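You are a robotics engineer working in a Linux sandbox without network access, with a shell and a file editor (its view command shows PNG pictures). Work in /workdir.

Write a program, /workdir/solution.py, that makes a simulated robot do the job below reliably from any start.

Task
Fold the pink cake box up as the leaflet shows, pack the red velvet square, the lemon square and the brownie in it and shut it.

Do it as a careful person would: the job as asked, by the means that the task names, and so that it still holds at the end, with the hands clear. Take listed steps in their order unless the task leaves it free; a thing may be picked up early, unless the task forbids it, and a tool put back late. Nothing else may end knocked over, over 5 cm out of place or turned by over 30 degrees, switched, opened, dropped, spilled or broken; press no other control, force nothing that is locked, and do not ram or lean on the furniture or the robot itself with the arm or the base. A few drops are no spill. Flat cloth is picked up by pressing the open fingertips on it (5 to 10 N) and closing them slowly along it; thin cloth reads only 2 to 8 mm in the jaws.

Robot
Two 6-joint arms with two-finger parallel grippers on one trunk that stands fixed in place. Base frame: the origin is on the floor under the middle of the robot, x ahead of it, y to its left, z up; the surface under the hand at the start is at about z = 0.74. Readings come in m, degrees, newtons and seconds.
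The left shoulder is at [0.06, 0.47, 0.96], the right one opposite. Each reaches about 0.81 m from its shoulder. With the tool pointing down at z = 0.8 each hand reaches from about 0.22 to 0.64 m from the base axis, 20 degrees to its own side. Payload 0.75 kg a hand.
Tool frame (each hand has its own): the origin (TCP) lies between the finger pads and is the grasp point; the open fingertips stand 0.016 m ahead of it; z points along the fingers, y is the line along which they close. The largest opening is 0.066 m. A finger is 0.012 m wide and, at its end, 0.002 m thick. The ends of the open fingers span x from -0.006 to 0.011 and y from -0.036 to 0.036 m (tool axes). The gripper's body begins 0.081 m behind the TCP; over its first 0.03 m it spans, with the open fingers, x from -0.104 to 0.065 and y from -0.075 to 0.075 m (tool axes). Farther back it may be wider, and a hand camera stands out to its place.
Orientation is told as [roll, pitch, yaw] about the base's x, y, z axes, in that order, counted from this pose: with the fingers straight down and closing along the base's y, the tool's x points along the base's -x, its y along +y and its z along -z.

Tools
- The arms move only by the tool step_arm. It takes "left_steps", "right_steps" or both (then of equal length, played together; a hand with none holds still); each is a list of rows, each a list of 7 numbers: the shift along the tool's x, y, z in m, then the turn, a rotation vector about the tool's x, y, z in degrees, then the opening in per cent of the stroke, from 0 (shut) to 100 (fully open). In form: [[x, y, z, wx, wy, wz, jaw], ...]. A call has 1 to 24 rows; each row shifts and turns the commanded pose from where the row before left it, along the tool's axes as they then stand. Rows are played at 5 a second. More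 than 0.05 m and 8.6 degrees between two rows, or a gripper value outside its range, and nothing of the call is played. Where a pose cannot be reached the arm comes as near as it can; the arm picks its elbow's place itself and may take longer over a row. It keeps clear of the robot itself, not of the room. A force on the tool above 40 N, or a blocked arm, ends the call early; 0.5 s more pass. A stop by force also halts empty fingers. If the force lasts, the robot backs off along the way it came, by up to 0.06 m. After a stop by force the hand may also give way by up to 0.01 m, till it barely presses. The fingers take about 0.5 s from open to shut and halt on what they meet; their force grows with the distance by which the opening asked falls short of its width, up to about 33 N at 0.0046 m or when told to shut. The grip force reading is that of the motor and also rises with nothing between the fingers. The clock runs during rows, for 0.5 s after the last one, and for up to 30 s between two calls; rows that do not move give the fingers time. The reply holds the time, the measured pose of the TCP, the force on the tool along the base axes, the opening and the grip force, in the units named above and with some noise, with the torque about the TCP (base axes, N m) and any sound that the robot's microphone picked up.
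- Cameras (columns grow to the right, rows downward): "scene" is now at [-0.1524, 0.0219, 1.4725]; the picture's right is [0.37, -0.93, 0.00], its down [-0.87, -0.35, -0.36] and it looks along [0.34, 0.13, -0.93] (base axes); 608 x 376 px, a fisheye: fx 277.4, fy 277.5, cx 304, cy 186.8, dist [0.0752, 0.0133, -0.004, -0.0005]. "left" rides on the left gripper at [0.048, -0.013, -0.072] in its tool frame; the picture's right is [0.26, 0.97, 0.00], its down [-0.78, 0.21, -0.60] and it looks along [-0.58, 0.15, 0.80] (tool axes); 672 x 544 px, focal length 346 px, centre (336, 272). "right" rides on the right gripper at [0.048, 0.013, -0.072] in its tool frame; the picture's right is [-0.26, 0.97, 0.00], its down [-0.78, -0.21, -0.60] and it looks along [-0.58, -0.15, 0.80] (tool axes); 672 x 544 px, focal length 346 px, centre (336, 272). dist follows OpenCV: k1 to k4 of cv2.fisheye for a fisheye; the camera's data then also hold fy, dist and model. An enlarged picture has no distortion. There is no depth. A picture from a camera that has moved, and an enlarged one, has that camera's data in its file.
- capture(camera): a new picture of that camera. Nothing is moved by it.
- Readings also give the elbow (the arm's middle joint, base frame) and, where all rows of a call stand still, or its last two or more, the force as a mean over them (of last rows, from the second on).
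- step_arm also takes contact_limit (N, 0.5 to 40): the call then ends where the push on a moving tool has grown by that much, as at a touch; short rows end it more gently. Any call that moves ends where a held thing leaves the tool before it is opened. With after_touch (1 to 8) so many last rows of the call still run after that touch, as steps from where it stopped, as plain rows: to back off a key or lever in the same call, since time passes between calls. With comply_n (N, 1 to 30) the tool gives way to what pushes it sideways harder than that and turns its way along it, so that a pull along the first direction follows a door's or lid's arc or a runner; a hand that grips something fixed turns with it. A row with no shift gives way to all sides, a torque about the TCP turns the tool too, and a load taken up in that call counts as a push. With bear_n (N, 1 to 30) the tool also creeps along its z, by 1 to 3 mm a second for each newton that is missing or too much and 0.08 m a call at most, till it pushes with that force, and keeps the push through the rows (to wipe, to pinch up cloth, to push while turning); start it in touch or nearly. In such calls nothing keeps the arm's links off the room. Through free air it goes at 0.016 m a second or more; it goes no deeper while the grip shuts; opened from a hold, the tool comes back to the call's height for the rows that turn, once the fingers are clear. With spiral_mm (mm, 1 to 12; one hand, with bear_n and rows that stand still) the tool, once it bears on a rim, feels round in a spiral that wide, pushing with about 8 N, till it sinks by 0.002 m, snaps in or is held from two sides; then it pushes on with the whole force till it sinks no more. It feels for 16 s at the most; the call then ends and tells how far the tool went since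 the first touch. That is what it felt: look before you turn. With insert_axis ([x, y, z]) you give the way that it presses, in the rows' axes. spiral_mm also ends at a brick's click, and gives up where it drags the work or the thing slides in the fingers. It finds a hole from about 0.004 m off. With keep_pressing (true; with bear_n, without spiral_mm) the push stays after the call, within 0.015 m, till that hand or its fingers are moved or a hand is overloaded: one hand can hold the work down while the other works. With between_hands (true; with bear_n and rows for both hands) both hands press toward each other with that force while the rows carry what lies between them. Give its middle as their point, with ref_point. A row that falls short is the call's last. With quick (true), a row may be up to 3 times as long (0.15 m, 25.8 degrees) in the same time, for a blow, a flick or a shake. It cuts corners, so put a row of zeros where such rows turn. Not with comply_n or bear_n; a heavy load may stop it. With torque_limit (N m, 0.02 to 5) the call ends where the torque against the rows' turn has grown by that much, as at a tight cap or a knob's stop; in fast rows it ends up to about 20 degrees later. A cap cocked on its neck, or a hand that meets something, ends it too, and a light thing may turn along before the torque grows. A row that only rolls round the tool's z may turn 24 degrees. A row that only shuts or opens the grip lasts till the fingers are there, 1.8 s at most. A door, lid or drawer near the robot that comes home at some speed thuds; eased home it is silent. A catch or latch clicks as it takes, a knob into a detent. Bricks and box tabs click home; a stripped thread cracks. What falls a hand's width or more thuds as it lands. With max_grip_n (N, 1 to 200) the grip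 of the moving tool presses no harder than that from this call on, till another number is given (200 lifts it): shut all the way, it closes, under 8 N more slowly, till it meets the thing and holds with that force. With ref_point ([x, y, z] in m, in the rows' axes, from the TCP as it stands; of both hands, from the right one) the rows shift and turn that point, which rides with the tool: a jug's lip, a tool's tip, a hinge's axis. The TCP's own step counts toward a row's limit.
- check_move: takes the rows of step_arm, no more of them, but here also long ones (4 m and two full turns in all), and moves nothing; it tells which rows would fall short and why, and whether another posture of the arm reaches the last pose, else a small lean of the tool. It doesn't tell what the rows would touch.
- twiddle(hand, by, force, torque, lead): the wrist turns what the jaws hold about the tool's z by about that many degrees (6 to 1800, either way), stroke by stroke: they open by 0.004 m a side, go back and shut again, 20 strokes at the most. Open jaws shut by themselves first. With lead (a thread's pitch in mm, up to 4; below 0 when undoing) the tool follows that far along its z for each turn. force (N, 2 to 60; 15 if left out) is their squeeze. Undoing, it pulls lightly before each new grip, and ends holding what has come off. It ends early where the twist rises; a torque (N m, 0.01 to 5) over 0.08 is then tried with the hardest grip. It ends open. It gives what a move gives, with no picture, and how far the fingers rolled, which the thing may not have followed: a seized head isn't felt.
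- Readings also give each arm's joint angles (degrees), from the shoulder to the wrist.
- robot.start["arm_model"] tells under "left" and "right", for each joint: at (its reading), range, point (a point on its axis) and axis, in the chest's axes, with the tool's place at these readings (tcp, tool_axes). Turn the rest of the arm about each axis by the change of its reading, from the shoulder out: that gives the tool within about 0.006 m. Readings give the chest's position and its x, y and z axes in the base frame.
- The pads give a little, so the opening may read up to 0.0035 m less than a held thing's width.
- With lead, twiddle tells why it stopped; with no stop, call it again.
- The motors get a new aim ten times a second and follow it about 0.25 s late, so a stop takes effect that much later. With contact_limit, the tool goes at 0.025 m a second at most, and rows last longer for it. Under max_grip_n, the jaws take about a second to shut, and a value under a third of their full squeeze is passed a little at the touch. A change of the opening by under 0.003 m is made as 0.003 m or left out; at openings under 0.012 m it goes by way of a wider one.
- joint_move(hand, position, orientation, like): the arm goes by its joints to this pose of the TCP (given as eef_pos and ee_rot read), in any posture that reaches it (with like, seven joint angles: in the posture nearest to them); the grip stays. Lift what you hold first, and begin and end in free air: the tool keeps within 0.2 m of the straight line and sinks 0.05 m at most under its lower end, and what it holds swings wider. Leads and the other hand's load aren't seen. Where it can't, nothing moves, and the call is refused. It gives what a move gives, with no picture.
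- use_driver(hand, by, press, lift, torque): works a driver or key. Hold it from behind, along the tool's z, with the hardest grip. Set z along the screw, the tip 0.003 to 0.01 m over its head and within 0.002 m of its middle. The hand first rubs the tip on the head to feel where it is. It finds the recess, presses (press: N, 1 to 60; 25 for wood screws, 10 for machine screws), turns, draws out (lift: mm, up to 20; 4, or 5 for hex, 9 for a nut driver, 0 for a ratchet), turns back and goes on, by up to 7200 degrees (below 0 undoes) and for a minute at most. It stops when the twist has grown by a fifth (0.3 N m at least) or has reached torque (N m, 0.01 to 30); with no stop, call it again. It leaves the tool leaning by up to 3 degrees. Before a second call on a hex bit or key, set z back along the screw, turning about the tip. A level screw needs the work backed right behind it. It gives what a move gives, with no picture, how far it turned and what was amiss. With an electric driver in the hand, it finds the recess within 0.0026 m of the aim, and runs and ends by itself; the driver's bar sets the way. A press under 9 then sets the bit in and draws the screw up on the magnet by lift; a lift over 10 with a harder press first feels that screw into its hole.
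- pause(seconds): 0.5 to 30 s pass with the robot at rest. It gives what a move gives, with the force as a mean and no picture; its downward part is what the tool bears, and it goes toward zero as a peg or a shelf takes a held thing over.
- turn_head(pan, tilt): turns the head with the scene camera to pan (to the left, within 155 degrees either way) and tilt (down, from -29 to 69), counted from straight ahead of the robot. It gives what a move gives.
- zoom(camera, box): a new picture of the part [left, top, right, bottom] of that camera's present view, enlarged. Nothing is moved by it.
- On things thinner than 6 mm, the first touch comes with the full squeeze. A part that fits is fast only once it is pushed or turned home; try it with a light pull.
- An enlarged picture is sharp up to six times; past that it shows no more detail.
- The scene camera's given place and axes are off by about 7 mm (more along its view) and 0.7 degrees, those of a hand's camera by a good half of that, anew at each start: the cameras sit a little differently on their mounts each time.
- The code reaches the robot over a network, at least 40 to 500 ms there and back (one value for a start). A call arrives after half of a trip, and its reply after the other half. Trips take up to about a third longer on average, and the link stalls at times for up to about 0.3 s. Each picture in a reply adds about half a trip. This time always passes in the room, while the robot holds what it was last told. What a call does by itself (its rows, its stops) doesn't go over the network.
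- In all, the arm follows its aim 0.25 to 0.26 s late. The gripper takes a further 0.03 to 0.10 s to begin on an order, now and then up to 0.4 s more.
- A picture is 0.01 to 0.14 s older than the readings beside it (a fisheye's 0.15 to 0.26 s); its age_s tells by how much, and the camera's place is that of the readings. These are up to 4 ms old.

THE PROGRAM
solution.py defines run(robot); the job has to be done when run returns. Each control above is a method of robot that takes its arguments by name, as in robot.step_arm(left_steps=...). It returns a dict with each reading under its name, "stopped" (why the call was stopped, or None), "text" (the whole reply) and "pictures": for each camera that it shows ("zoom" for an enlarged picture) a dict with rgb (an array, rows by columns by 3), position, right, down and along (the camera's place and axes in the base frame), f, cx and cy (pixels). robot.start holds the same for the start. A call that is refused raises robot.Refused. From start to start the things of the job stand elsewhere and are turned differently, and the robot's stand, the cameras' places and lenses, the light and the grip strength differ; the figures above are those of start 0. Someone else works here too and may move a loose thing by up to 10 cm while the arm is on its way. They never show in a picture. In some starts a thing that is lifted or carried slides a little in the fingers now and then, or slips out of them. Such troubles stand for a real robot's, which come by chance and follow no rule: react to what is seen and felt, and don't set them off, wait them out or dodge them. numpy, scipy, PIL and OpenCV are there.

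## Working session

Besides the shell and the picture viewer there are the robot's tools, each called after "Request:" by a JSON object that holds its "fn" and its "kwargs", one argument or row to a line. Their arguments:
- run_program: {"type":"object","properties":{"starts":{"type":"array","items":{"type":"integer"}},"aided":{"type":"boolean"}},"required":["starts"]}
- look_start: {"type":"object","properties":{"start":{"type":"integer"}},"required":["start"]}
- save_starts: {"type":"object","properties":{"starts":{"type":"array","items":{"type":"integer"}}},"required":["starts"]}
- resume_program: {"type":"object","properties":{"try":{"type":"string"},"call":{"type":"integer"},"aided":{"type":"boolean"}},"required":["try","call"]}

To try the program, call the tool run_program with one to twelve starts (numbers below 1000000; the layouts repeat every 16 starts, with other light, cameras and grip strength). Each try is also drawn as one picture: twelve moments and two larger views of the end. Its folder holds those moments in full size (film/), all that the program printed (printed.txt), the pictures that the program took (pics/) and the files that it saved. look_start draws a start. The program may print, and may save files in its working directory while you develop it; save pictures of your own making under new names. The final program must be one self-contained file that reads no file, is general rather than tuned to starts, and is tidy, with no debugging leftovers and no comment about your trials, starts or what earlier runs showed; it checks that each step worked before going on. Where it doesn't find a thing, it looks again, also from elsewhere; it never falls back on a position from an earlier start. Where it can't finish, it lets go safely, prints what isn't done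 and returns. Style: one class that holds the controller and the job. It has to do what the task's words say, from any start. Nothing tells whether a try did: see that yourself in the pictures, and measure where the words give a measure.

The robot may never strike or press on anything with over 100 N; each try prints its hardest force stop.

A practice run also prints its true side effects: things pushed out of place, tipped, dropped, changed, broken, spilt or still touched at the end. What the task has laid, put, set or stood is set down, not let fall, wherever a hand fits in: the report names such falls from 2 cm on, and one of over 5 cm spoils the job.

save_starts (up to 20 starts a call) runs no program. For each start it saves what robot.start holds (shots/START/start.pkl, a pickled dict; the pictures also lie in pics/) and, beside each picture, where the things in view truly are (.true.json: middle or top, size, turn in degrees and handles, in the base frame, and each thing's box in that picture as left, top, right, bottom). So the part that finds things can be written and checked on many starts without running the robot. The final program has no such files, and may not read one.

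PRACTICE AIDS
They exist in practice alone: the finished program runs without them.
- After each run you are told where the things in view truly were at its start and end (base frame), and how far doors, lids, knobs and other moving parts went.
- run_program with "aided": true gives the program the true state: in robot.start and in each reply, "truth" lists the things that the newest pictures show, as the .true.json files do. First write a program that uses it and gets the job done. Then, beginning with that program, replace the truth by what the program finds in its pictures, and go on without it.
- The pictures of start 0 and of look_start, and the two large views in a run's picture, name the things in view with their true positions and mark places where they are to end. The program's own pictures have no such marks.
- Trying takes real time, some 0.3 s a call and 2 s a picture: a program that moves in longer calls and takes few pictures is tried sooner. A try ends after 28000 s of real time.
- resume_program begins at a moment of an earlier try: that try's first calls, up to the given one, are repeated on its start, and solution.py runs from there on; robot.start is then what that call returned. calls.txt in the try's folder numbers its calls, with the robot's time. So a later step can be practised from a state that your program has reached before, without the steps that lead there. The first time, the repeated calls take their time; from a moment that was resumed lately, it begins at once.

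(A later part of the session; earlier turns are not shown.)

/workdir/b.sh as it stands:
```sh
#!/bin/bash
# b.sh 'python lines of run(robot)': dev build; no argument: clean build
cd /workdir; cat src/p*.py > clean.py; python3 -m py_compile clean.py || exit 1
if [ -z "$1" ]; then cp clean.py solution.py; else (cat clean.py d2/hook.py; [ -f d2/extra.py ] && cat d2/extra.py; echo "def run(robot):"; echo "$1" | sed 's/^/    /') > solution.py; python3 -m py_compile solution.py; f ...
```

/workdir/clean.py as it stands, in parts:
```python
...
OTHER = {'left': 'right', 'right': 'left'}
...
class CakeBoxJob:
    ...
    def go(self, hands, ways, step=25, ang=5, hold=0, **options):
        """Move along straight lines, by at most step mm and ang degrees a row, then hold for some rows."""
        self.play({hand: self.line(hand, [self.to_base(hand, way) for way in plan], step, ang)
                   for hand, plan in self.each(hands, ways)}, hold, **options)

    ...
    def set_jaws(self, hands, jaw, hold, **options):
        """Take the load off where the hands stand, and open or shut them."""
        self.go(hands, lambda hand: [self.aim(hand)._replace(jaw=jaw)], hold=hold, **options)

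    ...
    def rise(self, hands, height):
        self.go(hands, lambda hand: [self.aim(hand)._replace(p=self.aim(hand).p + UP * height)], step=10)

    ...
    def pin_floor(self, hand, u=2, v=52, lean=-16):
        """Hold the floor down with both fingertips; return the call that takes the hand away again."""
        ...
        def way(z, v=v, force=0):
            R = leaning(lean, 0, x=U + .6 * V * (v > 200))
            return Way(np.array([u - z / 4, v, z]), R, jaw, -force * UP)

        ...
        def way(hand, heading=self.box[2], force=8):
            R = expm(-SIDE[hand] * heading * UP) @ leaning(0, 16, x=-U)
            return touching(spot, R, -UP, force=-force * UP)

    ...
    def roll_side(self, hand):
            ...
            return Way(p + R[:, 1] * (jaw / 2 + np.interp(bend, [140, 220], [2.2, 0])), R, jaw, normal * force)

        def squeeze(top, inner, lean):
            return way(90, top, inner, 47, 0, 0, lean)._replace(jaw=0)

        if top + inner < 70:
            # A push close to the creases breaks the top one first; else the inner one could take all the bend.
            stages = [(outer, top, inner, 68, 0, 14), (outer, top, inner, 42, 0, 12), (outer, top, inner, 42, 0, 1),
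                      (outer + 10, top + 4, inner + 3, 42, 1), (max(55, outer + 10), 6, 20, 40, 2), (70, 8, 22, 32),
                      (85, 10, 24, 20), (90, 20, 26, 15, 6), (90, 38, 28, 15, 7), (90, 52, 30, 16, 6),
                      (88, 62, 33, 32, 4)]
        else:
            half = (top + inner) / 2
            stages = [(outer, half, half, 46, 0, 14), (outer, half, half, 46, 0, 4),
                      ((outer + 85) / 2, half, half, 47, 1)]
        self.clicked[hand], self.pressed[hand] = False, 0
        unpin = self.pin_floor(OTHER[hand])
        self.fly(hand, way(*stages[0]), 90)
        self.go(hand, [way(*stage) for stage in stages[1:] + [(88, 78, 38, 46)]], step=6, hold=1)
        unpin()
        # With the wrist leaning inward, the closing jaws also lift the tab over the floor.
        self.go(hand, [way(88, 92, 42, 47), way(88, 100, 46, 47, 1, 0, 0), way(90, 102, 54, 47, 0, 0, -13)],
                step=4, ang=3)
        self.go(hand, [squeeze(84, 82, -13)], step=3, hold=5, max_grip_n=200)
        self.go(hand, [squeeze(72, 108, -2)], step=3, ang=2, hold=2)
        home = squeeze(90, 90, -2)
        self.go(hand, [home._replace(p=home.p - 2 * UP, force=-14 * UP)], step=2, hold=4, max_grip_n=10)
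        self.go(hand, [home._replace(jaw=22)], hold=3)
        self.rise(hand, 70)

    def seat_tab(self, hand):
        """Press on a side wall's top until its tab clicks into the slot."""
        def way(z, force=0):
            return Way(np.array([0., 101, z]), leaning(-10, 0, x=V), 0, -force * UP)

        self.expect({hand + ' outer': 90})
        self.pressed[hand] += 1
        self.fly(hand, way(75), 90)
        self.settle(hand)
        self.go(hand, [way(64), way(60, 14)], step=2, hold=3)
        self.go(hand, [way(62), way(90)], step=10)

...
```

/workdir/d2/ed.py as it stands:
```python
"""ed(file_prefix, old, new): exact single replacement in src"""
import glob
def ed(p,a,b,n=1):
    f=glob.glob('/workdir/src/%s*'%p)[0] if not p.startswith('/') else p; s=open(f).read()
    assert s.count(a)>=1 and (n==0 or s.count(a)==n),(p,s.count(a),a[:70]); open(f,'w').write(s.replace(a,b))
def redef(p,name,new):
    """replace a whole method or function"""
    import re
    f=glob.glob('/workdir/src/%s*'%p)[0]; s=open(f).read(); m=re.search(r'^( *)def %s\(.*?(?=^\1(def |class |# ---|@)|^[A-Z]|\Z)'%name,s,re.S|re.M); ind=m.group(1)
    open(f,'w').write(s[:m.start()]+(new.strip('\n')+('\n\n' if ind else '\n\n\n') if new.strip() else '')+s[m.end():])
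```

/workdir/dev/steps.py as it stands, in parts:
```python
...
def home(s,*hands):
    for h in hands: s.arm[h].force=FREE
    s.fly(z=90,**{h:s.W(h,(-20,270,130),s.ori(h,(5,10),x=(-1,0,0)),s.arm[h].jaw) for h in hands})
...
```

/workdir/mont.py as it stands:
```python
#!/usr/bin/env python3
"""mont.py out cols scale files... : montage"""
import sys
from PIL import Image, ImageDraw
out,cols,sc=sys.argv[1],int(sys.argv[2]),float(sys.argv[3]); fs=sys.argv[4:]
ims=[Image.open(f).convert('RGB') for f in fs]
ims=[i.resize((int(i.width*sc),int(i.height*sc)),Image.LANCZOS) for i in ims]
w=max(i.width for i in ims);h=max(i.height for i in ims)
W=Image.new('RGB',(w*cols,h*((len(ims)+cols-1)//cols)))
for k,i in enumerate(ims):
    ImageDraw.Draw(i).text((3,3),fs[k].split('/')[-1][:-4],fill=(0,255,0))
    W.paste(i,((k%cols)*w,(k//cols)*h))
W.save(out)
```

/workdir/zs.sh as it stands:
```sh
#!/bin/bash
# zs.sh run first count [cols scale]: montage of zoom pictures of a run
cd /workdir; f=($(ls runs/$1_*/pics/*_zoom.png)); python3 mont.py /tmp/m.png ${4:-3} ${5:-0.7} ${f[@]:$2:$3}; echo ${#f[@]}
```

Request:
{"fn": "resume_program", "kwargs": {
  "try": "092_start12",
  "call": 337,
  "aided": true
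}}

```text
start 12: the program ran to its end; ended at 922 s after 95 calls; force stops 0; side effects: cake box left side is still touched; cake box left inner is still touched; cake box front is still touched; picture: runs/093_start12/film.png
truly, at the start (base frame, m): pink cake box middle [0.322, -0.063, 0.741], turned -51.0 degrees; red velvet square middle [0.284, 0.225, 0.755], turned 105.0 degrees; pink cake box inside top [0.326, -0.061, 0.743], turned -51.0 degrees; lemon square middle [0.474, 0.258, 0.754], turned -20.0 degrees; brownie middle [0.246, -0.279, 0.752], turned -2.0 degrees; pink cake box right front ear middle [0.345, -0.204, 0.741], turned to -0.0 degrees (shut 90.0, open 0.0); pink cake box front wall middle [0.266, -0.109, 0.741], turned to -0.0 degrees (shut 90.0, open 0.0); pink cake box right outer wall middle [0.409, -0.17, 0.741], turned to -0.0 degrees (shut 90.0, open 0.0); pink cake box left back ear middle [0.299, 0.078, 0.741], turned to 0.0 degrees (shut 90.0, open 0.0); pink cake box left outer wall middle [0.236, 0.043, 0.741], turned to -0.0 degrees (shut 90.0, open 0.0); pink cake box left wall top middle [0.215, 0.068, 0.741], turned to -0.0 degrees (shut 90.0, open 0.0); pink cake box right wall top middle [0.43, -0.195, 0.741], turned to -0.0 degrees (shut 90.0, open 0.0); pink cake box left inner wall middle [0.195, 0.093, 0.741], turned to -0.0 degrees (shut 90.0, open 0.0); pink cake box left lid wing middle [0.359, 0.119, 0.741], turned to 0.0 degrees (shut 90.0, open 0.0); pink cake box right back ear middle [0.456, -0.114, 0.741], turned to 0.0 degrees (shut 90.0, open 0.0); pink cake box back wall middle [0.379, -0.017, 0.741], turned to -0.0 degrees (shut 90.0, open 0.0)
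truly, at the end (base frame, m): pink cake box middle [0.293, 0.276, 0.872], turned -101.0 degrees; red velvet square middle [0.6, 0.227, 0.755], turned 96.0 degrees; pink cake box inside top [0.297, 0.276, 0.87], turned -101.0 degrees; lemon square middle [0.541, 0.26, 0.754], turned 6.0 degrees; brownie middle [0.33, -0.339, 0.752], turned -5.0 degrees; pink cake box left outer wall middle [0.335, 0.373, 0.911], turned to 89.1 degrees (shut 90.0, open 0.0); pink cake box left inner wall middle [0.337, 0.36, 0.913], turned to 120.0 degrees (shut 90.0, open 0.0); pink cake box left wall top middle [0.358, 0.363, 0.93], turned to 46.1 degrees (shut 90.0, open 0.0); pink cake box left back ear middle [0.361, 0.37, 0.884], turned to 88.9 degrees (shut 90.0, open 0.0); pink cake box front wall middle [0.272, 0.268, 0.932], turned to 56.6 degrees (shut 90.0, open 0.0); pink cake box left lid wing middle [0.437, 0.367, 0.888], turned to 1.1 degrees (shut 90.0, open 0.0); pink cake box back wall middle [0.349, 0.271, 0.846], turned to 66.4 degrees (shut 90.0, open 0.0); pink cake box lid middle [0.416, 0.254, 0.865], turned to -0.6 degrees (shut 90.0, open 0.0); push pop lid middle [0.38, 0.423, 0.754], turned -90.0 degrees; butter cube middle [0.265, -0.483, 0.757], turned -85.0 degrees; pink cake box tuck flap middle [0.479, 0.238, 0.882], turned to 0.1 degrees (shut 90.0, open 0.0)
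truly, parts that move: pink cake box right front ear turns from 90 (shut) to 0 (open) degrees: -0 at the start, -0.5 to 133.4 on the way, 88.7 at the end; pink cake box front wall turns from 90 (shut) to 0 (open) degrees: -0 at the start, -0 to 121.5 on the way, 56.6 at the end; pink cake box right outer wall turns from 90 (shut) to 0 (open) degrees: -0 at the start, -0.1 to 90.6 on the way, 89 at the end; pink cake box left back ear turns from 90 (shut) to 0 (open) degrees: 0 at the start, -22.4 to 133.5 on the way, 88.9 at the end; pink cake box left outer wall turns from 90 (shut) to 0 (open) degrees: -0 at the start, -0.1 to 90.6 on the way, 89.1 at the end; pink cake box left wall top turns from 90 (shut) to 0 (open) degrees: -0 at the start, -1.5 to 60.5 on the way, 46.1 at the end; pink cake box right wall top turns from 90 (shut) to 0 (open) degrees: -0 at the start, -0.6 to 105.3 on the way, 85.5 at the end; pink cake box left inner wall turns from 90 (shut) to 0 (open) degrees: -0 at the start, -0 to 141.1 on the way, 120 at the end
5,23 o26
   L1126.2  | | d2,-3,0 t0 l-1,-7,6 F-1,1,-5 o66 r0,3,-3 F0,-4,23 o26
   L1126.3  | | d2,-2,0 t0 l-2,-6,6 F-8,8,1 o66 r0,3,-3 F0,-4,23 o26
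   L1127.0  | | d2,-2,0 t0 l3,-1,1 F9,-4,-7 o66 r0,3,-3 F0,-5,23 o26
   L932.0  | | d2,-3,0 t0 l2,1,1 F7,-4,-6 o66 r-1,0,1 F7,10,-4 o26
#366 lift_side l | Li18 Rbe81? | 3,-6,-2 ERR[-0.4 -0.1 -1. ] 
   L929.0  | | d0,0,1 t0 r0,-2,5 F-7,-12,4 o26
   L931.0  | | d0,0,1 t0 r-2,3,-3 F-1,-2,25 o26
   L1124.0  | Li23 Lt4 Lo5 | d0,0,1 t0 l1,-5,4 F0,1,-7 o66 r-2,2,-3 F-1,-2,23 o26
   L1126.0  | Li28 Lt7 Lo14 | d0,0,1 t0 l0,-2,2 F-2,1,-8 o66 r-2,2,-3 F0,-3,23 o26
   L1126.1  | Li32 Lt9 Lo31 | d0,0,1 t0 l0,-3,4 F1,2,-6 o66 r-2,2,-3 F-1,-3,22 o26
   L1126.2  | | d0,0,1 t0 l-1,-4,4 F0,2,-7 o66 r-2,2,-3 F0,-2,22 o26
   L1126.3  | Lfe74 | d0,0,1 t0 l-1,-5,4 F-9,8,1 o66 r-2,2,-3 F-1,-3,23 o26
   L1127.0  | Li18 Lt1 | d0,0,0 t0 l-1,0,0 F11,-4,-7 o66 r-2,2,-3 F0,-2,22 o26
   L932.0  | | d0,0,1 t0 l-2,1,0 F8,-3,-6 o66 r-2,-1,4 F7,11,-4 o26
#394 lift_side l | Lo29? Li22(18) | 4,-6,-2 ERR[ 0.9 -0.6 -1.1] 
   L929.0  | | d-1,0,1 t0 r0,-2,5 F-7,-11,4 o26
   L931.0  | | d-1,0,1 t0 r-1,1,-3 F0,-8,18 o26
   L1165.0  | | d-1,0,1 t0 l-3,2,0 F0,0,-8 o0 r-1,1,-3 F0,-5,18 o26
   L1165.1  | Li23 Lt4 Lo57 | d-1,0,1 t0 l-3,-5,3 F-1,1,-7 o0 r-1,1,-3 F1,-3,19 o26
   L1165.2  | Li30 Lt8 Lo85 Lbe87 Lfe86 | d-1,0,1 t0 l-5,-5,2 F-9,8,4 o0 r-1,1,-3 F1,-3,18 o26
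   L1165.3  | Lt18 Li63 Lo88 Lfe88 Lbe88 | d-1,0,1 t0 l-7,-2,-2 F-7,6,6 o30 r-1,1,-3 F1,-2,19 o26
   L1165.4  | Li114 Lt15 Lo82 Lbe86 Lfe85 | d-1,0,1 t0 l-2,6,-4 F-7,8,5 o54 r-1,1,-3 F0,-3,19 o26
   L932.0  | Lo79 Lbe84 Lfe82 | d-2,0,1 t0 l-1,5,-4 F-5,6,4 o54 r2,-3,3 F8,9,-5 o26
   L1168.0  STOP#415(lost) | Li141 Lo90 Lt13 Lfe89 Lbe90 | d0,2,1 t2 l0,0,2 F-5,12,3 o36 r0,0,0 F0,0,0 o26
   L1170.0  | Li122 Lt57 | d-1,-5,0 t1 l2,-1,5 F4,-10,-2 o13 r0,0,0 F0,0,0 o26
   L1171.0  | Lt58 | d-3,-1,-1 t0 l1,-1,2 F6,-12,-3 o8 r0,0,0 F1,2,1 o26
   L1173.0  | Li119 Lt60 | d0,2,2 t0 l-5,1,-5 F4,-2,16 o9 r0,0,0 F0,0,0 o26
   L1174.0  | Lt49 | d1,10,1 t0 l-2,4,-5 F0,-2,0 o22 r0,0,0 F0,1,0 o26
   L632.0  | Lt47 lid-23 | d-4,9,-2 t26 l1,1,-5 F0,0,-7 o22 r0,1,0 F1,0,0 o26
#431 roll_side l | Lfe82? Lbe89 Lo17(89) Lt54(46) Li11(120) Rfe69? Rbe102? Rw41? Ro100? | 98,19,-3 ERR[ 168.7 -259.8    6.1] TILT52 m753
#432 roll_side l | F73(57) Lo73(89) Lt24(46) Li38(120) Rfe78? Rbe83? Rw29? Ro89? | 31,226,32 ERR[102.  -52.8  41.1] TILT52 m185
NOT DONE: the box does not look as it should 
end #432 sim 917s real 183s cpu 10s
```

```bash
cd /workdir && head -14 runs/093_start12/log.txt | cut -c1-200; ./zs.sh 093 2 6 3 0.62
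```

```text
   L929.0  | Ri94 Rt86 Rfe89 Rbe89 Rw23 Lfe70 | d0,0,0 t0 r0,-3,6 F-8,-12,3 o26
   L931.0  | | d0,0,0 t0 r-1,1,-3 F-1,-7,20 o26
   L1124.0  | Li20 | d1,-2,0 t0 l5,8,0 F-5,20,-2 o66 r0,3,-3 F0,-6,23 o26
   L1126.0  | Li16 | d2,-3,0 t0 l2,-4,5 F-1,1,-6 o66 r0,4,-3 F0,-5,23 o26
   L1126.1  | | d2,-3,0 t0 l-1,-5,6 F0,1,-7 o66 r0,4,-3 F0,-5,23 o26
   L1126.2  | | d2,-3,0 t0 l-1,-7,6 F-1,1,-5 o66 r0,3,-3 F0,-4,23 o26
   L1126.3  | | d2,-2,0 t0 l-2,-6,6 F-8,8,1 o66 r0,3,-3 F0,-4,23 o26
   L1127.0  | | d2,-2,0 t0 l3,-1,1 F9,-4,-7 o66 r0,3,-3 F0,-5,23 o26
   L932.0  | | d2,-3,0 t0 l2,1,1 F7,-4,-6 o66 r-1,0,1 F7,10,-4 o26
#366 lift_side l | Li18 Rbe81? | 3,-6,-2 ERR[-0.4 -0.1 -1. ] 
   L929.0  | | d0,0,1 t0 r0,-2,5 F-7,-12,4 o26
   L931.0  | | d0,0,1 t0 r-2,3,-3 F-1,-2,25 o26
   L1124.0  | Li23 Lt4 Lo5 | d0,0,1 t0 l1,-5,4 F0,1,-7 o66 r-2,2,-3 F-1,-2,23 o26
   L1126.0  | Li28 Lt7 Lo14 | d0,0,1 t0 l0,-2,2 F-2,1,-8 o66 r-2,2,-3 F0,-3,23 o26
37
```

View /tmp/m.png

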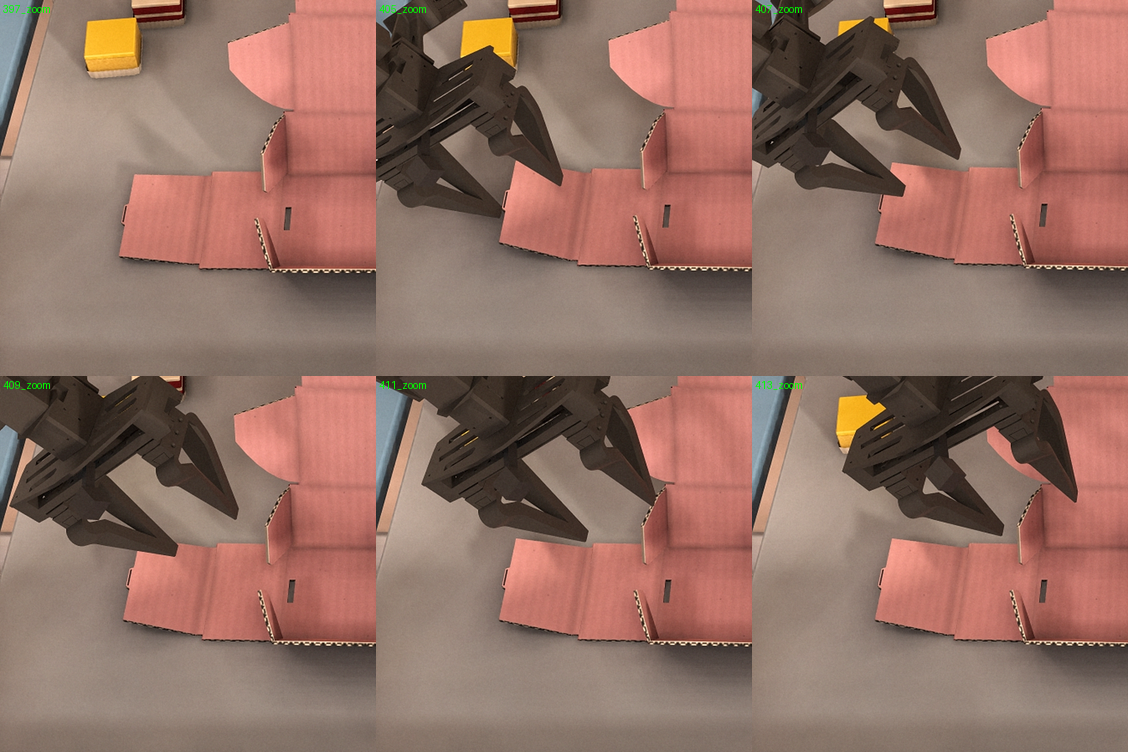

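```bash
cd /workdir && ./zs.sh 093 23 9 3 0.62
```

```text
37
```

View /tmp/m.png

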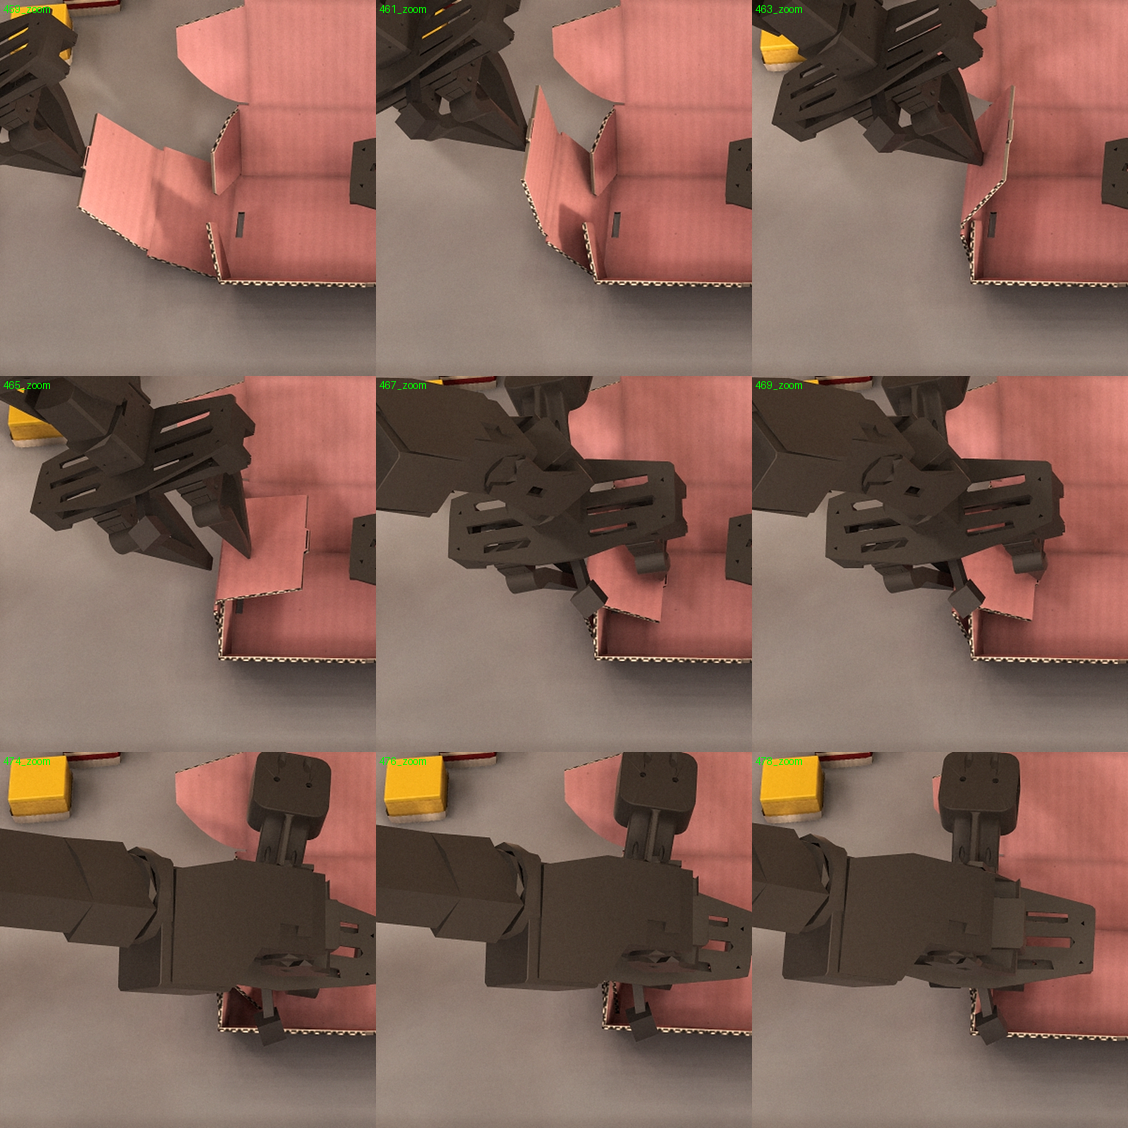

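```bash
cd /workdir && python3 - <<'EOF'
exec(open('d2/ed.py').read())
ed('p4','''        self.go(hand, [home._replace(jaw=22)], hold=3)
''','''        self.go(hand, [home._replace(jaw=22), home._replace(jaw=56)], hold=3)
''')
ed('p4','''        self.go(hand, [way(64), way(60, 14)], step=2, hold=3)
''','''        self.go(hand, [way(67), way(62, 10)], step=2, hold=2)
        for force in (16, 22, 27, 31):
            if not self.clicked[hand]:
                self.go(hand, [way(60, force)], hold=3)
''')
EOF
./b.sh "s=begin(robot,'092_start12/369'); s.limit=3; s.watch('seat_tab',5,at=(0,100,40),half=40); play(s,'lock_sides')"
```

```text
(no output)
```

Request:
{"fn": "resume_program", "kwargs": {
  "try": "092_start12",
  "call": 369,
  "aided": true
}}

```text
start 12: the program ran to its end; ended at 910 s after 27 calls; force stops 0; side effects: none; picture: runs/094_start12/film.png
truly, at the start (base frame, m): pink cake box middle [0.322, -0.063, 0.741], turned -51.0 degrees; red velvet square middle [0.284, 0.225, 0.755], turned 105.0 degrees; pink cake box inside top [0.326, -0.061, 0.743], turned -51.0 degrees; lemon square middle [0.474, 0.258, 0.754], turned -20.0 degrees; brownie middle [0.246, -0.279, 0.752], turned -2.0 degrees; pink cake box right front ear middle [0.345, -0.204, 0.741], turned to -0.0 degrees (shut 90.0, open 0.0); pink cake box front wall middle [0.266, -0.109, 0.741], turned to -0.0 degrees (shut 90.0, open 0.0); pink cake box right outer wall middle [0.409, -0.17, 0.741], turned to -0.0 degrees (shut 90.0, open 0.0); pink cake box left back ear middle [0.299, 0.078, 0.741], turned to 0.0 degrees (shut 90.0, open 0.0); pink cake box left outer wall middle [0.236, 0.043, 0.741], turned to -0.0 degrees (shut 90.0, open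 0.0); pink cake box left wall top middle [0.215, 0.068, 0.741], turned to -0.0 degrees (shut 90.0, open 0.0); pink cake box right wall top middle [0.43, -0.195, 0.741], turned to -0.0 degrees (shut 90.0, open 0.0); pink cake box left inner wall middle [0.195, 0.093, 0.741], turned to -0.0 degrees (shut 90.0, open 0.0); pink cake box left lid wing middle [0.359, 0.119, 0.741], turned to 0.0 degrees (shut 90.0, open 0.0); pink cake box right back ear middle [0.456, -0.114, 0.741], turned to 0.0 degrees (shut 90.0, open 0.0); pink cake box back wall middle [0.379, -0.017, 0.741], turned to -0.0 degrees (shut 90.0, open 0.0)
truly, at the end (base frame, m): pink cake box middle [0.28, 0.262, 0.782], turned -101.0 degrees; red velvet square middle [0.6, 0.227, 0.755], turned 96.0 degrees; pink cake box inside top [0.283, 0.262, 0.779], turned -101.0 degrees; lemon square middle [0.541, 0.26, 0.754], turned 6.0 degrees; brownie middle [0.33, -0.339, 0.752], turned -5.0 degrees; pink cake box left front ear middle [0.313, 0.368, 0.835], turned to 73.0 degrees (shut 90.0, open 0.0); pink cake box left inner wall middle [0.362, 0.377, 0.808], turned to 74.2 degrees (shut 90.0, open 0.0); pink cake box left wall top middle [0.349, 0.402, 0.8], turned to 24.8 degrees (shut 90.0, open 0.0); pink cake box left outer wall middle [0.323, 0.385, 0.79], turned to 45.6 degrees (shut 90.0, open 0.0); pink cake box front wall middle [0.278, 0.263, 0.846], turned to 57.5 degrees (shut 90.0, open 0.0); push pop lid middle [0.38, 0.423, 0.754], turned -90.0 degrees; pink cake box left lid wing middle [0.418, 0.355, 0.742], turned to 1.0 degrees (shut 90.0, open 0.0); butter cube middle [0.265, -0.483, 0.757], turned -85.0 degrees; creaming paddle middle [0.395, -0.51, 0.786], turned 0.0 degrees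; push pop lid middle [0.47, 0.423, 0.754], turned -90.0 degrees; swirl-topped sponge middle [0.387, 0.522, 0.766], turned -90.0 degrees
truly, parts that move: pink cake box right front ear turns from 90 (shut) to 0 (open) degrees: -0 at the start, -0 to 88.7 on the way, 88.7 at the end; pink cake box front wall turns from 90 (shut) to 0 (open) degrees: -0 at the start, -0 to 57.5 on the way, 57.5 at the end; pink cake box right outer wall turns from 90 (shut) to 0 (open) degrees: -0 at the start, -0 to 89 on the way, 89 at the end; pink cake box left back ear turns from 90 (shut) to 0 (open) degrees: 0 at the start, 0 to 90.1 on the way, 68 at the end; pink cake box left outer wall turns from 90 (shut) to 0 (open) degrees: -0 at the start, -0 to 90.6 on the way, 45.6 at the end; pink cake box left wall top turns from 90 (shut) to 0 (open) degrees: -0 at the start, -1.5 to 60.6 on the way, 24.8 at the end; pink cake box right wall top turns from 90 (shut) to 0 (open) degrees: -0 at the start, -0 to 85.5 on the way, 85.5 at the end; pink cake box left inner wall turns from 90 (shut) to 0 (open) degrees: -0 at the start, -0 to 142 on the way, 74.2 at the end
#389 roll_side l STOP#379(lost) | F63(58) Lfe82? Lo5(36) Lt13(20) Li-14(74) Rw28? Ro101? | 63,55,5 ERR[ 154.3 -226.    22.1] TILT42 m726
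#390 roll_side l | F70(58) fl-14? Lfe82(73) Lo109(36) Lt65(20) Li112(74) Rfe81? Ro93? | -53,207,35 ERR[ 34.8 -67.3  49.9] TILT42 m134
park_cake: the lemon square is out of reach
#395 park_cake l | lid-4(-66) fl5? Lo111(46) Lt65(25) Rfe62? Rbe73? Rw50? Ro83? | -52,222,35 ERR[ 33.  -44.1  53. ] TILT66 m191
     lem 247,79,24 (208,-97,-29)
#396 park_cake l | Rfe90? Rbe92? Rw14? Ro98? | -120,236,5 ERR[-35.1 -29.9  23.6] TILT66 m192
     lem 247,79,24 (296,-2,1)
NOT DONE: the box does not look as it should 
end #396 sim 905s real 85s cpu 10s
```

```bash
cd /workdir && python3 - <<'EOF'
exec(open('d2/ed.py').read())
ed('p4','''                      (85, 10, 24, 20), (90, 20, 26, 15, 6), (90, 38, 28, 15, 7), (90, 52, 30, 16, 6),
                      (88, 62, 33, 32, 4)]''','''                      (85, 8, 22, 14), (90, 12, 26, 8, 6), (90, 24, 30, 8, 9), (90, 40, 30, 8, 10), (90, 56, 30, 9, 9),
                      (88, 64, 33, 32, 4)]''')
ed('p4','''        self.go(hand, [home._replace(jaw=22), home._replace(jaw=56)], hold=3)
        self.rise(hand, 70)
''','''        self.go(hand, [home], hold=1)
        # A wall that isn't locked springs open between the fingers and would lift the box with them.
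        unpin = None if self.clicked[hand] else self.pin_floor(OTHER[hand])
        self.set_jaws(hand, 40, 3)
        self.rise(hand, 100)
        if unpin:
            unpin()
''')
EOF
./b.sh "s=begin(robot,'092_start12/369'); s.limit=1; s.watch('roll_side',11,at=(0,120,50),half=30); play(s,'lock_sides')"
```

```text
(no output)
```

Request:
{"fn": "resume_program", "kwargs": {
  "try": "092_start12",
  "call": 369,
  "aided": true
}}

```text
start 12: the program ran to its end; ended at 927 s after 57 calls; force stops 0; side effects: none; picture: runs/095_start12/film.png
truly, at the start (base frame, m): pink cake box middle [0.322, -0.063, 0.741], turned -51.0 degrees; red velvet square middle [0.284, 0.225, 0.755], turned 105.0 degrees; pink cake box inside top [0.326, -0.061, 0.743], turned -51.0 degrees; lemon square middle [0.474, 0.258, 0.754], turned -20.0 degrees; brownie middle [0.246, -0.279, 0.752], turned -2.0 degrees; pink cake box right front ear middle [0.345, -0.204, 0.741], turned to -0.0 degrees (shut 90.0, open 0.0); pink cake box front wall middle [0.266, -0.109, 0.741], turned to -0.0 degrees (shut 90.0, open 0.0); pink cake box right outer wall middle [0.409, -0.17, 0.741], turned to -0.0 degrees (shut 90.0, open 0.0); pink cake box left back ear middle [0.299, 0.078, 0.741], turned to 0.0 degrees (shut 90.0, open 0.0); pink cake box left outer wall middle [0.236, 0.043, 0.741], turned to -0.0 degrees (shut 90.0, open 0.0); pink cake box left wall top middle [0.215, 0.068, 0.741], turned to -0.0 degrees (shut 90.0, open 0.0); pink cake box right wall top middle [0.43, -0.195, 0.741], turned to -0.0 degrees (shut 90.0, open 0.0); pink cake box left inner wall middle [0.195, 0.093, 0.741], turned to -0.0 degrees (shut 90.0, open 0.0);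 pink cake box left lid wing middle [0.359, 0.119, 0.741], turned to 0.0 degrees (shut 90.0, open 0.0); pink cake box right back ear middle [0.456, -0.114, 0.741], turned to 0.0 degrees (shut 90.0, open 0.0); pink cake box back wall middle [0.379, -0.017, 0.741], turned to -0.0 degrees (shut 90.0, open 0.0)
truly, at the end (base frame, m): pink cake box middle [0.362, -0.031, 0.741], turned -93.0 degrees; red velvet square middle [0.6, 0.227, 0.755], turned 96.0 degrees; pink cake box inside top [0.366, -0.031, 0.743], turned -93.0 degrees; lemon square middle [0.541, 0.26, 0.754], turned 6.0 degrees; brownie middle [0.33, -0.339, 0.752], turned -5.0 degrees; push pop lid middle [0.38, 0.423, 0.754], turned -90.0 degrees; butter cube middle [0.265, -0.483, 0.757], turned -85.0 degrees; creaming paddle middle [0.395, -0.51, 0.786], turned 0.0 degrees; push pop lid middle [0.47, 0.423, 0.754], turned -90.0 degrees; swirl-topped sponge middle [0.387, 0.522, 0.766], turned -90.0 degrees; butter plate middle [0.265, -0.51, 0.744], turned -90.0 degrees; butter cube middle [0.265, -0.537, 0.757], turned -94.0 degrees; flat-topped sponge middle [0.463, 0.522, 0.761], turned -90.0 degrees; pink cake box right lid wing middle [0.434, -0.15, 0.836], turned to 23.3 degrees (shut 90.0, open 0.0); pink cake box right wall top middle [0.357, -0.136, 0.8], turned to 85.5 degrees (shut 90.0, open 0.0); pink cake box left inner wall middle [0.369, 0.115, 0.816], turned to 54.5 degrees (shut 90.0, open 0.0)
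truly, parts that move: pink cake box right front ear turns from 90 (shut) to 0 (open) degrees: -0 at the start, -0 to 88.7 on the way, 88.7 at the end; pink cake box front wall turns from 90 (shut) to 0 (open) degrees: -0 at the start, -0 to 57.3 on the way, 57.3 at the end; pink cake box right outer wall turns from 90 (shut) to 0 (open) degrees: -0 at the start, -0 to 89 on the way, 89 at the end; pink cake box left back ear turns from 90 (shut) to 0 (open) degrees: 0 at the start, 0 to 88.8 on the way, 68.2 at the end; pink cake box left outer wall turns from 90 (shut) to 0 (open) degrees: -0 at the start, -0 to 88.8 on the way, 46.7 at the end; pink cake box left wall top turns from 90 (shut) to 0 (open) degrees: -0 at the start, -0 to 14.9 on the way, 2.9 at the end; pink cake box right wall top turns from 90 (shut) to 0 (open) degrees: -0 at the start, -0 to 85.5 on the way, 85.5 at the end; pink cake box left inner wall turns from 90 (shut) to 0 (open) degrees: -0 at the start, -0 to 118.3 on the way, 54.5 at the end
   L929.0  | Ri94 Rt86 Rw23 Lfe73 Lo31 | d-1,1,1 t0 r1,-1,4 F-8,-12,4 o26
   L931.0  | | d-1,1,1 t0 r-3,1,-3 F-3,-11,19 o26
   L1165.0  | Li21 | d-1,1,1 t0 l-2,1,1 F-8,4,4 o0 r-3,1,-3 F-1,-7,20 o26
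   L1165.1  | | d-1,1,1 t0 l-3,1,-1 F0,0,-8 o0 r-3,1,-3 F-1,-7,20 o26
   L1165.2  | Li22 Lt2 Lo43 | d-1,1,1 t0 l-2,0,1 F-1,0,-8 o0 r-3,1,-3 F0,-6,21 o26
   L1165.3  | Li26 Lt4 Lo56 Lbe71 | d-1,1,1 t0 l-3,-4,3 F-1,1,-6 o0 r-3,1,-3 F-1,-6,22 o26
   L1165.4  | Li31 Lt6 Lo68 Lbe79 Lfe76 | d-1,1,1 t0 l-5,-5,3 F-8,8,2 o0 r-3,1,-3 F-1,-6,21 o26
   L1165.5  | Li44 Lt12 Lo77 Lbe83 Lfe81 | d-1,1,1 t0 l-5,-5,4 F-9,7,6 o0 r-3,1,-3 F0,-5,21 o26
   L1165.6  | Lt10 Li40 Lo89 Lfe89 Lbe89 | d-1,1,1 t0 l-7,-8,4 F-7,6,5 o20 r-3,1,-3 F0,-3,21 o26
   L1165.7  | Lt15 Li52 | d-1,1,1 t0 l-8,-7,2 F-5,6,8 o20 r-3,1,-3 F0,-4,21 o26
   L1165.8  | Li104 Lo82 Lfe84 Lbe85 | d-1,1,1 t0 l-8,2,-7 F-7,7,6 o20 r-3,1,-3 F0,-3,21 o26
   L1165.9  | Lt13 Li115 Lo77 Lfe81 Lbe83 | d-1,1,1 t0 l-8,6,-10 F8,-7,-1 o23 r-3,1,-3 F0,-3,20 o26
   L1165.10  | Li118 Lo79 Lt11 | d-1,1,1 t0 l-2,7,-4 F-5,8,6 o54 r-3,1,-3 F0,-3,20 o26
   L932.0  | Lo55 Lt2 Li68 Lbe71 Lfe73 | d0,-15,1 t0 l-1,6,-5 F-4,5,3 o54 r0,-3,4 F7,10,-3 o26
   L1168.0  | | d-3,-36,1 t0 l0,-2,3 F-2,6,4 o36 r-1,-1,4 F6,7,-4 o26
   L1170.0  | Lo77 Lt5 Lbe83 Lfe82 Li47 | d-8,-23,-1 t1 l0,-6,10 F4,-14,0 o16 r-1,-1,5 F5,7,-3 o26
   L1171.0  | Lo66 Lbe78 Lfe74 | d-8,-23,-2 t1 l1,-5,12 F2,-8,6 o16 r-1,-1,5 F4,6,-4 o26
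   L1173.0  | Lo61 Lbe74 Li54 | d-6,-22,-1 t0 l1,0,11 F2,3,32 o20 r-1,-1,5 F4,4,-4 o26
   L1174.0  | | d-7,-22,-1 t1 l0,-2,10 F2,-2,1 o20 r0,-1,5 F3,4,-4 o26
   L929.0  | Lo63 | d-7,-22,-1 t1 l0,-2,10 F1,-2,1 o20 r0,-2,6 F-8,-12,4 o26
   L931.0  | | d-8,-21,-1 t0 l0,-1,10 F2,-1,0 o19 r-2,3,-3 F-2,-10,21 o26
   L625.0  | Lo53 Lt3 Lbe70 | d-8,-21,-1 t0 l0,-1,10 F0,0,0 o40 r-2,3,-3 F-2,-9,20 o26
   L632.0  | Lo47 | d-8,-21,-1 t0 l-1,3,-2 F0,1,-8 o40 r-2,3,-3 F-1,-6,21 o26
   L932.0  | | d-9,-22,-1 t0 l0,2,1 F1,-1,-6 o40 r0,-3,4 F7,10,-4 o26
#426 roll_side l | lid-5? Lo41? Lt97? Li108(54) | -1,-28,-4 ERR[ 2.7  0.1 -0.5] 
NOT DONE: dev limit 
end #426 sim 926s real 123s cpu 2s
```

```bash
cd /workdir && ./zs.sh 095 5 6 3 0.62
```

```text
26
```

View /tmp/m.png

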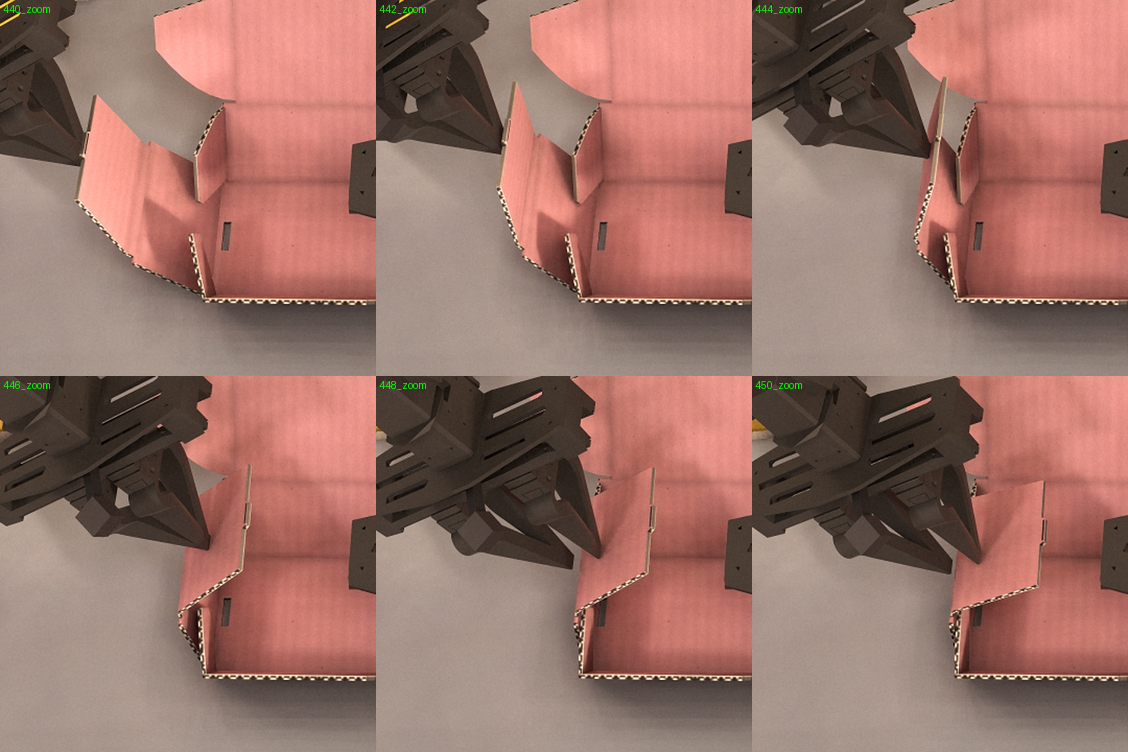

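```bash
cd /workdir && python3 - <<'EOF'
exec(open('d2/ed.py').read())
ed('p4','''                      (outer + 10, top + 4, inner + 3, 42, 1), (max(55, outer + 10), 6, 20, 40, 2), (70, 8, 22, 32),
                      (85, 8, 22, 14), (90, 12, 26, 8, 6), (90, 24, 30, 8, 9), (90, 40, 30, 8, 10), (90, 56, 30, 9, 9),
                      (88, 64, 33, 32, 4)]''','''                      (outer + 10, top + 4, inner + 3, 40, 1), (max(55, outer + 10), 5, 18, 30, 2), (70, 4, 16, 14, 2),
                      (82, 2, 10, -2, 3), (90, 0, 0, -8, 7), (90, 0, 0, -6, 11), (90, 0, 0, -2, 11), (90, 0, 0, 2, 11),
                      (90, 0, 0, 6, 11), (90, 52, 28, 16, 5), (88, 62, 33, 32, 3)]''')
EOF
./b.sh "s=begin(robot,'092_start12/369'); s.limit=1; s.watch('roll_side',14,at=(0,120,50),half=30); play(s,'lock_sides')"
```

```text
(no output)
```

Request:
{"fn": "resume_program", "kwargs": {
  "try": "092_start12",
  "call": 369,
  "aided": true
}}

```text
start 12: the program ran to its end; ended at 930 s after 63 calls; force stops 0; side effects: none; picture: runs/096_start12/film.png
truly, at the start (base frame, m): pink cake box middle [0.322, -0.063, 0.741], turned -51.0 degrees; red velvet square middle [0.284, 0.225, 0.755], turned 105.0 degrees; pink cake box inside top [0.326, -0.061, 0.743], turned -51.0 degrees; lemon square middle [0.474, 0.258, 0.754], turned -20.0 degrees; brownie middle [0.246, -0.279, 0.752], turned -2.0 degrees; pink cake box right front ear middle [0.345, -0.204, 0.741], turned to -0.0 degrees (shut 90.0, open 0.0); pink cake box front wall middle [0.266, -0.109, 0.741], turned to -0.0 degrees (shut 90.0, open 0.0); pink cake box right outer wall middle [0.409, -0.17, 0.741], turned to -0.0 degrees (shut 90.0, open 0.0); pink cake box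 left back ear middle [0.299, 0.078, 0.741], turned to 0.0 degrees (shut 90.0, open 0.0); pink cake box left outer wall middle [0.236, 0.043, 0.741], turned to -0.0 degrees (shut 90.0, open 0.0); pink cake box left wall top middle [0.215, 0.068, 0.741], turned to -0.0 degrees (shut 90.0, open 0.0); pink cake box right wall top middle [0.43, -0.195, 0.741], turned to -0.0 degrees (shut 90.0, open 0.0); pink cake box left inner wall middle [0.195, 0.093, 0.741], turned to -0.0 degrees (shut 90.0, open 0.0); pink cake box left lid wing middle [0.359, 0.119, 0.741], turned to 0.0 degrees (shut 90.0, open 0.0); pink cake box right back ear middle [0.456, -0.114, 0.741], turned to 0.0 degrees (shut 90.0, open 0.0); pink cake box back wall middle [0.379, -0.017, 0.741], turned to -0.0 degrees (shut 90.0, open 0.0)
truly, at the end (base frame, m): pink cake box middle [0.369, -0.005, 0.741], turned -91.0 degrees; red velvet square middle [0.6, 0.227, 0.755], turned 96.0 degrees; pink cake box inside top [0.373, -0.005, 0.743], turned -91.0 degrees; lemon square middle [0.541, 0.26, 0.754], turned 6.0 degrees; brownie middle [0.33, -0.339, 0.752], turned -5.0 degrees; push pop lid middle [0.38, 0.423, 0.754], turned -90.0 degrees; butter cube middle [0.265, -0.483, 0.757], turned -85.0 degrees; creaming paddle middle [0.395, -0.51, 0.786], turned 0.0 degrees; push pop lid middle [0.47, 0.423, 0.754], turned -90.0 degrees; swirl-topped sponge middle [0.387, 0.522, 0.766], turned -90.0 degrees; butter plate middle [0.265, -0.51, 0.744], turned -90.0 degrees; butter cube middle [0.265, -0.537, 0.757], turned -94.0 degrees; flat-topped sponge middle [0.463, 0.522, 0.761], turned -90.0 degrees; pink cake box left wall top middle [0.37, 0.137, 0.792], turned to 35.0 degrees (shut 90.0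, open 0.0); sponge board middle [0.425, 0.56, 0.744], turned -90.0 degrees; flat-topped sponge middle [0.387, 0.598, 0.761], turned -90.0 degrees
truly, parts that move: pink cake box right front ear turns from 90 (shut) to 0 (open) degrees: -0 at the start, -0 to 88.7 on the way, 88.7 at the end; pink cake box front wall turns from 90 (shut) to 0 (open) degrees: -0 at the start, -0 to 57.4 on the way, 57.4 at the end; pink cake box right outer wall turns from 90 (shut) to 0 (open) degrees: -0 at the start, -0 to 89 on the way, 89 at the end; pink cake box left back ear turns from 90 (shut) to 0 (open) degrees: 0 at the start, 0 to 119.1 on the way, 70.5 at the end; pink cake box left outer wall turns from 90 (shut) to 0 (open) degrees: -0 at the start, -0 to 100.4 on the way, 54.4 at the end; pink cake box left wall top turns from 90 (shut) to 0 (open) degrees: -0 at the start, -0 to 35 on the way, 35 at the end; pink cake box right wall top turns from 90 (shut) to 0 (open) degrees: -0 at the start, -0 to 85.5 on the way, 85.5 at the end; pink cake box left inner wall turns from 90 (shut) to 0 (open) degrees: -0 at the start, -0 to 141.5 on the way, 78.9 at the end
   L929.0  | Ri94 Rt86 Rw23 Lfe73 Lo31 | d-1,1,1 t0 r1,-1,4 F-8,-12,4 o26
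   L931.0  | | d-1,1,1 t0 r-3,2,-3 F0,-1,22 o26
   L1165.0  | Li21 | d-1,1,1 t0 l-2,1,0 F-7,4,4 o0 r-3,2,-3 F0,-1,22 o26
   L1165.1  | | d-1,1,1 t0 l-3,1,0 F0,0,-8 o0 r-3,2,-3 F1,-2,21 o26
   L1165.2  | Li24 Lt2 Lo43 | d-1,1,1 t0 l-2,-1,2 F0,0,-7 o0 r-3,2,-3 F1,-1,22 o26
   L1165.3  | Li27 Lt5 Lo54 Lbe70 | d-1,1,1 t0 l-2,-4,4 F-8,7,4 o0 r-3,2,-3 F0,-2,22 o26
   L1165.4  | Li29 Lo67 Lbe78 Lfe75 | d-1,1,1 t0 l-4,-3,3 F-8,8,4 o0 r-3,2,-3 F0,-2,22 o26
   L1165.5  | Li23 Lo84 Lbe86 Lfe86 | d-1,1,1 t0 l-6,-5,4 F-7,7,5 o0 r-3,2,-3 F0,-3,22 o26
   L1165.6  | Lo99 Lfe106 Lbe111 | d-1,1,1 t0 l-7,-14,10 F-6,9,4 o0 r-3,2,-3 F0,-3,21 o26
   L1165.7  | Lt9 Li30 Lo100 Lfe109 Lbe119 | d-1,1,1 t0 l-11,-23,12 F0,2,-6 o0 r-3,2,-3 F0,-2,21 o26
   L1165.8  | Lfe106 Lbe113 | d-1,1,1 t0 l-13,-26,13 F4,-2,-8 o0 r-3,2,-3 F0,-1,21 o26
   L1165.9  | Lt7 Lo97 Lfe103 Lbe108 | d-1,1,1 t0 l-14,-26,13 F6,-3,-7 o0 r-3,2,-3 F0,-2,21 o26
   L1165.10  | Lfe101 Lbe105 | d-1,1,1 t0 l-15,-27,12 F1,0,-8 o0 r-3,2,-3 F0,-3,21 o26
   L1165.11  | Lt14 Li92 Lo82 Lfe84 Lbe85 | d-1,1,1 t0 l-7,3,-5 F-8,7,5 o30 r-3,1,-3 F0,-2,21 o26
   L1165.12  | Lt13 Li94 Lo90 Lbe90 Lfe90 | d-1,1,1 t0 l-3,5,-4 F0,1,5 o46 r-3,1,-3 F0,-2,21 o26
   L1165.13  | Li114 | d-1,1,1 t0 l-1,6,-4 F-6,6,4 o54 r-3,1,-3 F0,-2,20 o26
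   L932.0  | | d-1,1,1 t0 l-1,5,-4 F-4,4,3 o54 r0,-3,4 F7,10,-3 o26
   L1168.0  | Li141 | d-2,3,1 t1 l-1,1,3 F-5,12,3 o36 r0,-2,4 F6,8,-4 o26
   L1170.0  | Li122 | d-4,-6,-1 t0 l0,-2,5 F6,-11,0 o13 r0,-2,4 F4,7,-3 o26
   L1171.0  | | d-5,-3,-1 t0 l-1,-4,7 F3,-10,0 o8 r0,-1,4 F5,7,-2 o26
   L1173.0  | Li119 | d-3,0,2 t0 l-6,0,-2 F4,-6,15 o9 r0,-1,4 F5,5,-2 o26
   L1174.0  | | d-1,4,1 t1 l-1,3,-2 F7,-11,-8 o9 r0,-1,4 F5,5,-4 o26
   L929.0  | | d0,4,1 t1 l-1,3,-1 F5,-7,-5 o9 r0,-2,5 F-7,-12,3 o26
   L931.0  | | d-1,4,1 t1 l-2,3,0 F2,-5,-7 o9 r-2,1,-2 F0,-6,20 o26
   L625.0  | Lo88 Li115 Lfe88 | d-1,4,1 t0 l-3,4,0 F-1,3,-4 o40 r-3,1,-3 F0,-5,18 o26
   L632.0  | Li79 Lt35 Lfe73 Lbe71 Lo54 | d-1,4,1 t0 l-1,1,-2 F-1,0,-9 o40 r-3,1,-3 F1,-4,19 o26
   L932.0  | | d-1,4,1 t0 l0,0,0 F4,-8,-5 o40 r0,-2,2 F8,10,-3 o26
#432 roll_side l | lid-6? Lo53? Lt61(35) Li59? | 5,-2,-1 
NOT DONE: dev limit 
end #432 sim 929s real 110s cpu 3s
```

```bash
cd /workdir && python3 - <<'EOF'
exec(open('d2/ed.py').read())
ed('p4','''                      (82, 2, 10, -2, 3), (90, 0, 0, -8, 7), (90, 0, 0, -6, 11), (90, 0, 0, -2, 11), (90, 0, 0, 2, 11),
                      (90, 0, 0, 6, 11), (90, 52, 28, 16, 5), (88, 62, 33, 32, 3)]''','''                      (82, 3, 16, 5, 2), (96, 6, 22, 6, 3), (100, 12, 32, 8, 4), (100, 28, 36, 9, 5), (97, 48, 36, 11, 5),
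                      (90, 62, 36, 30, 3)]''')
EOF
./b.sh "s=begin(robot,'092_start12/369'); s.limit=1; s.watch('roll_side',14,at=(0,120,50),half=30); play(s,'lock_sides')"
```

```text
(no output)
```

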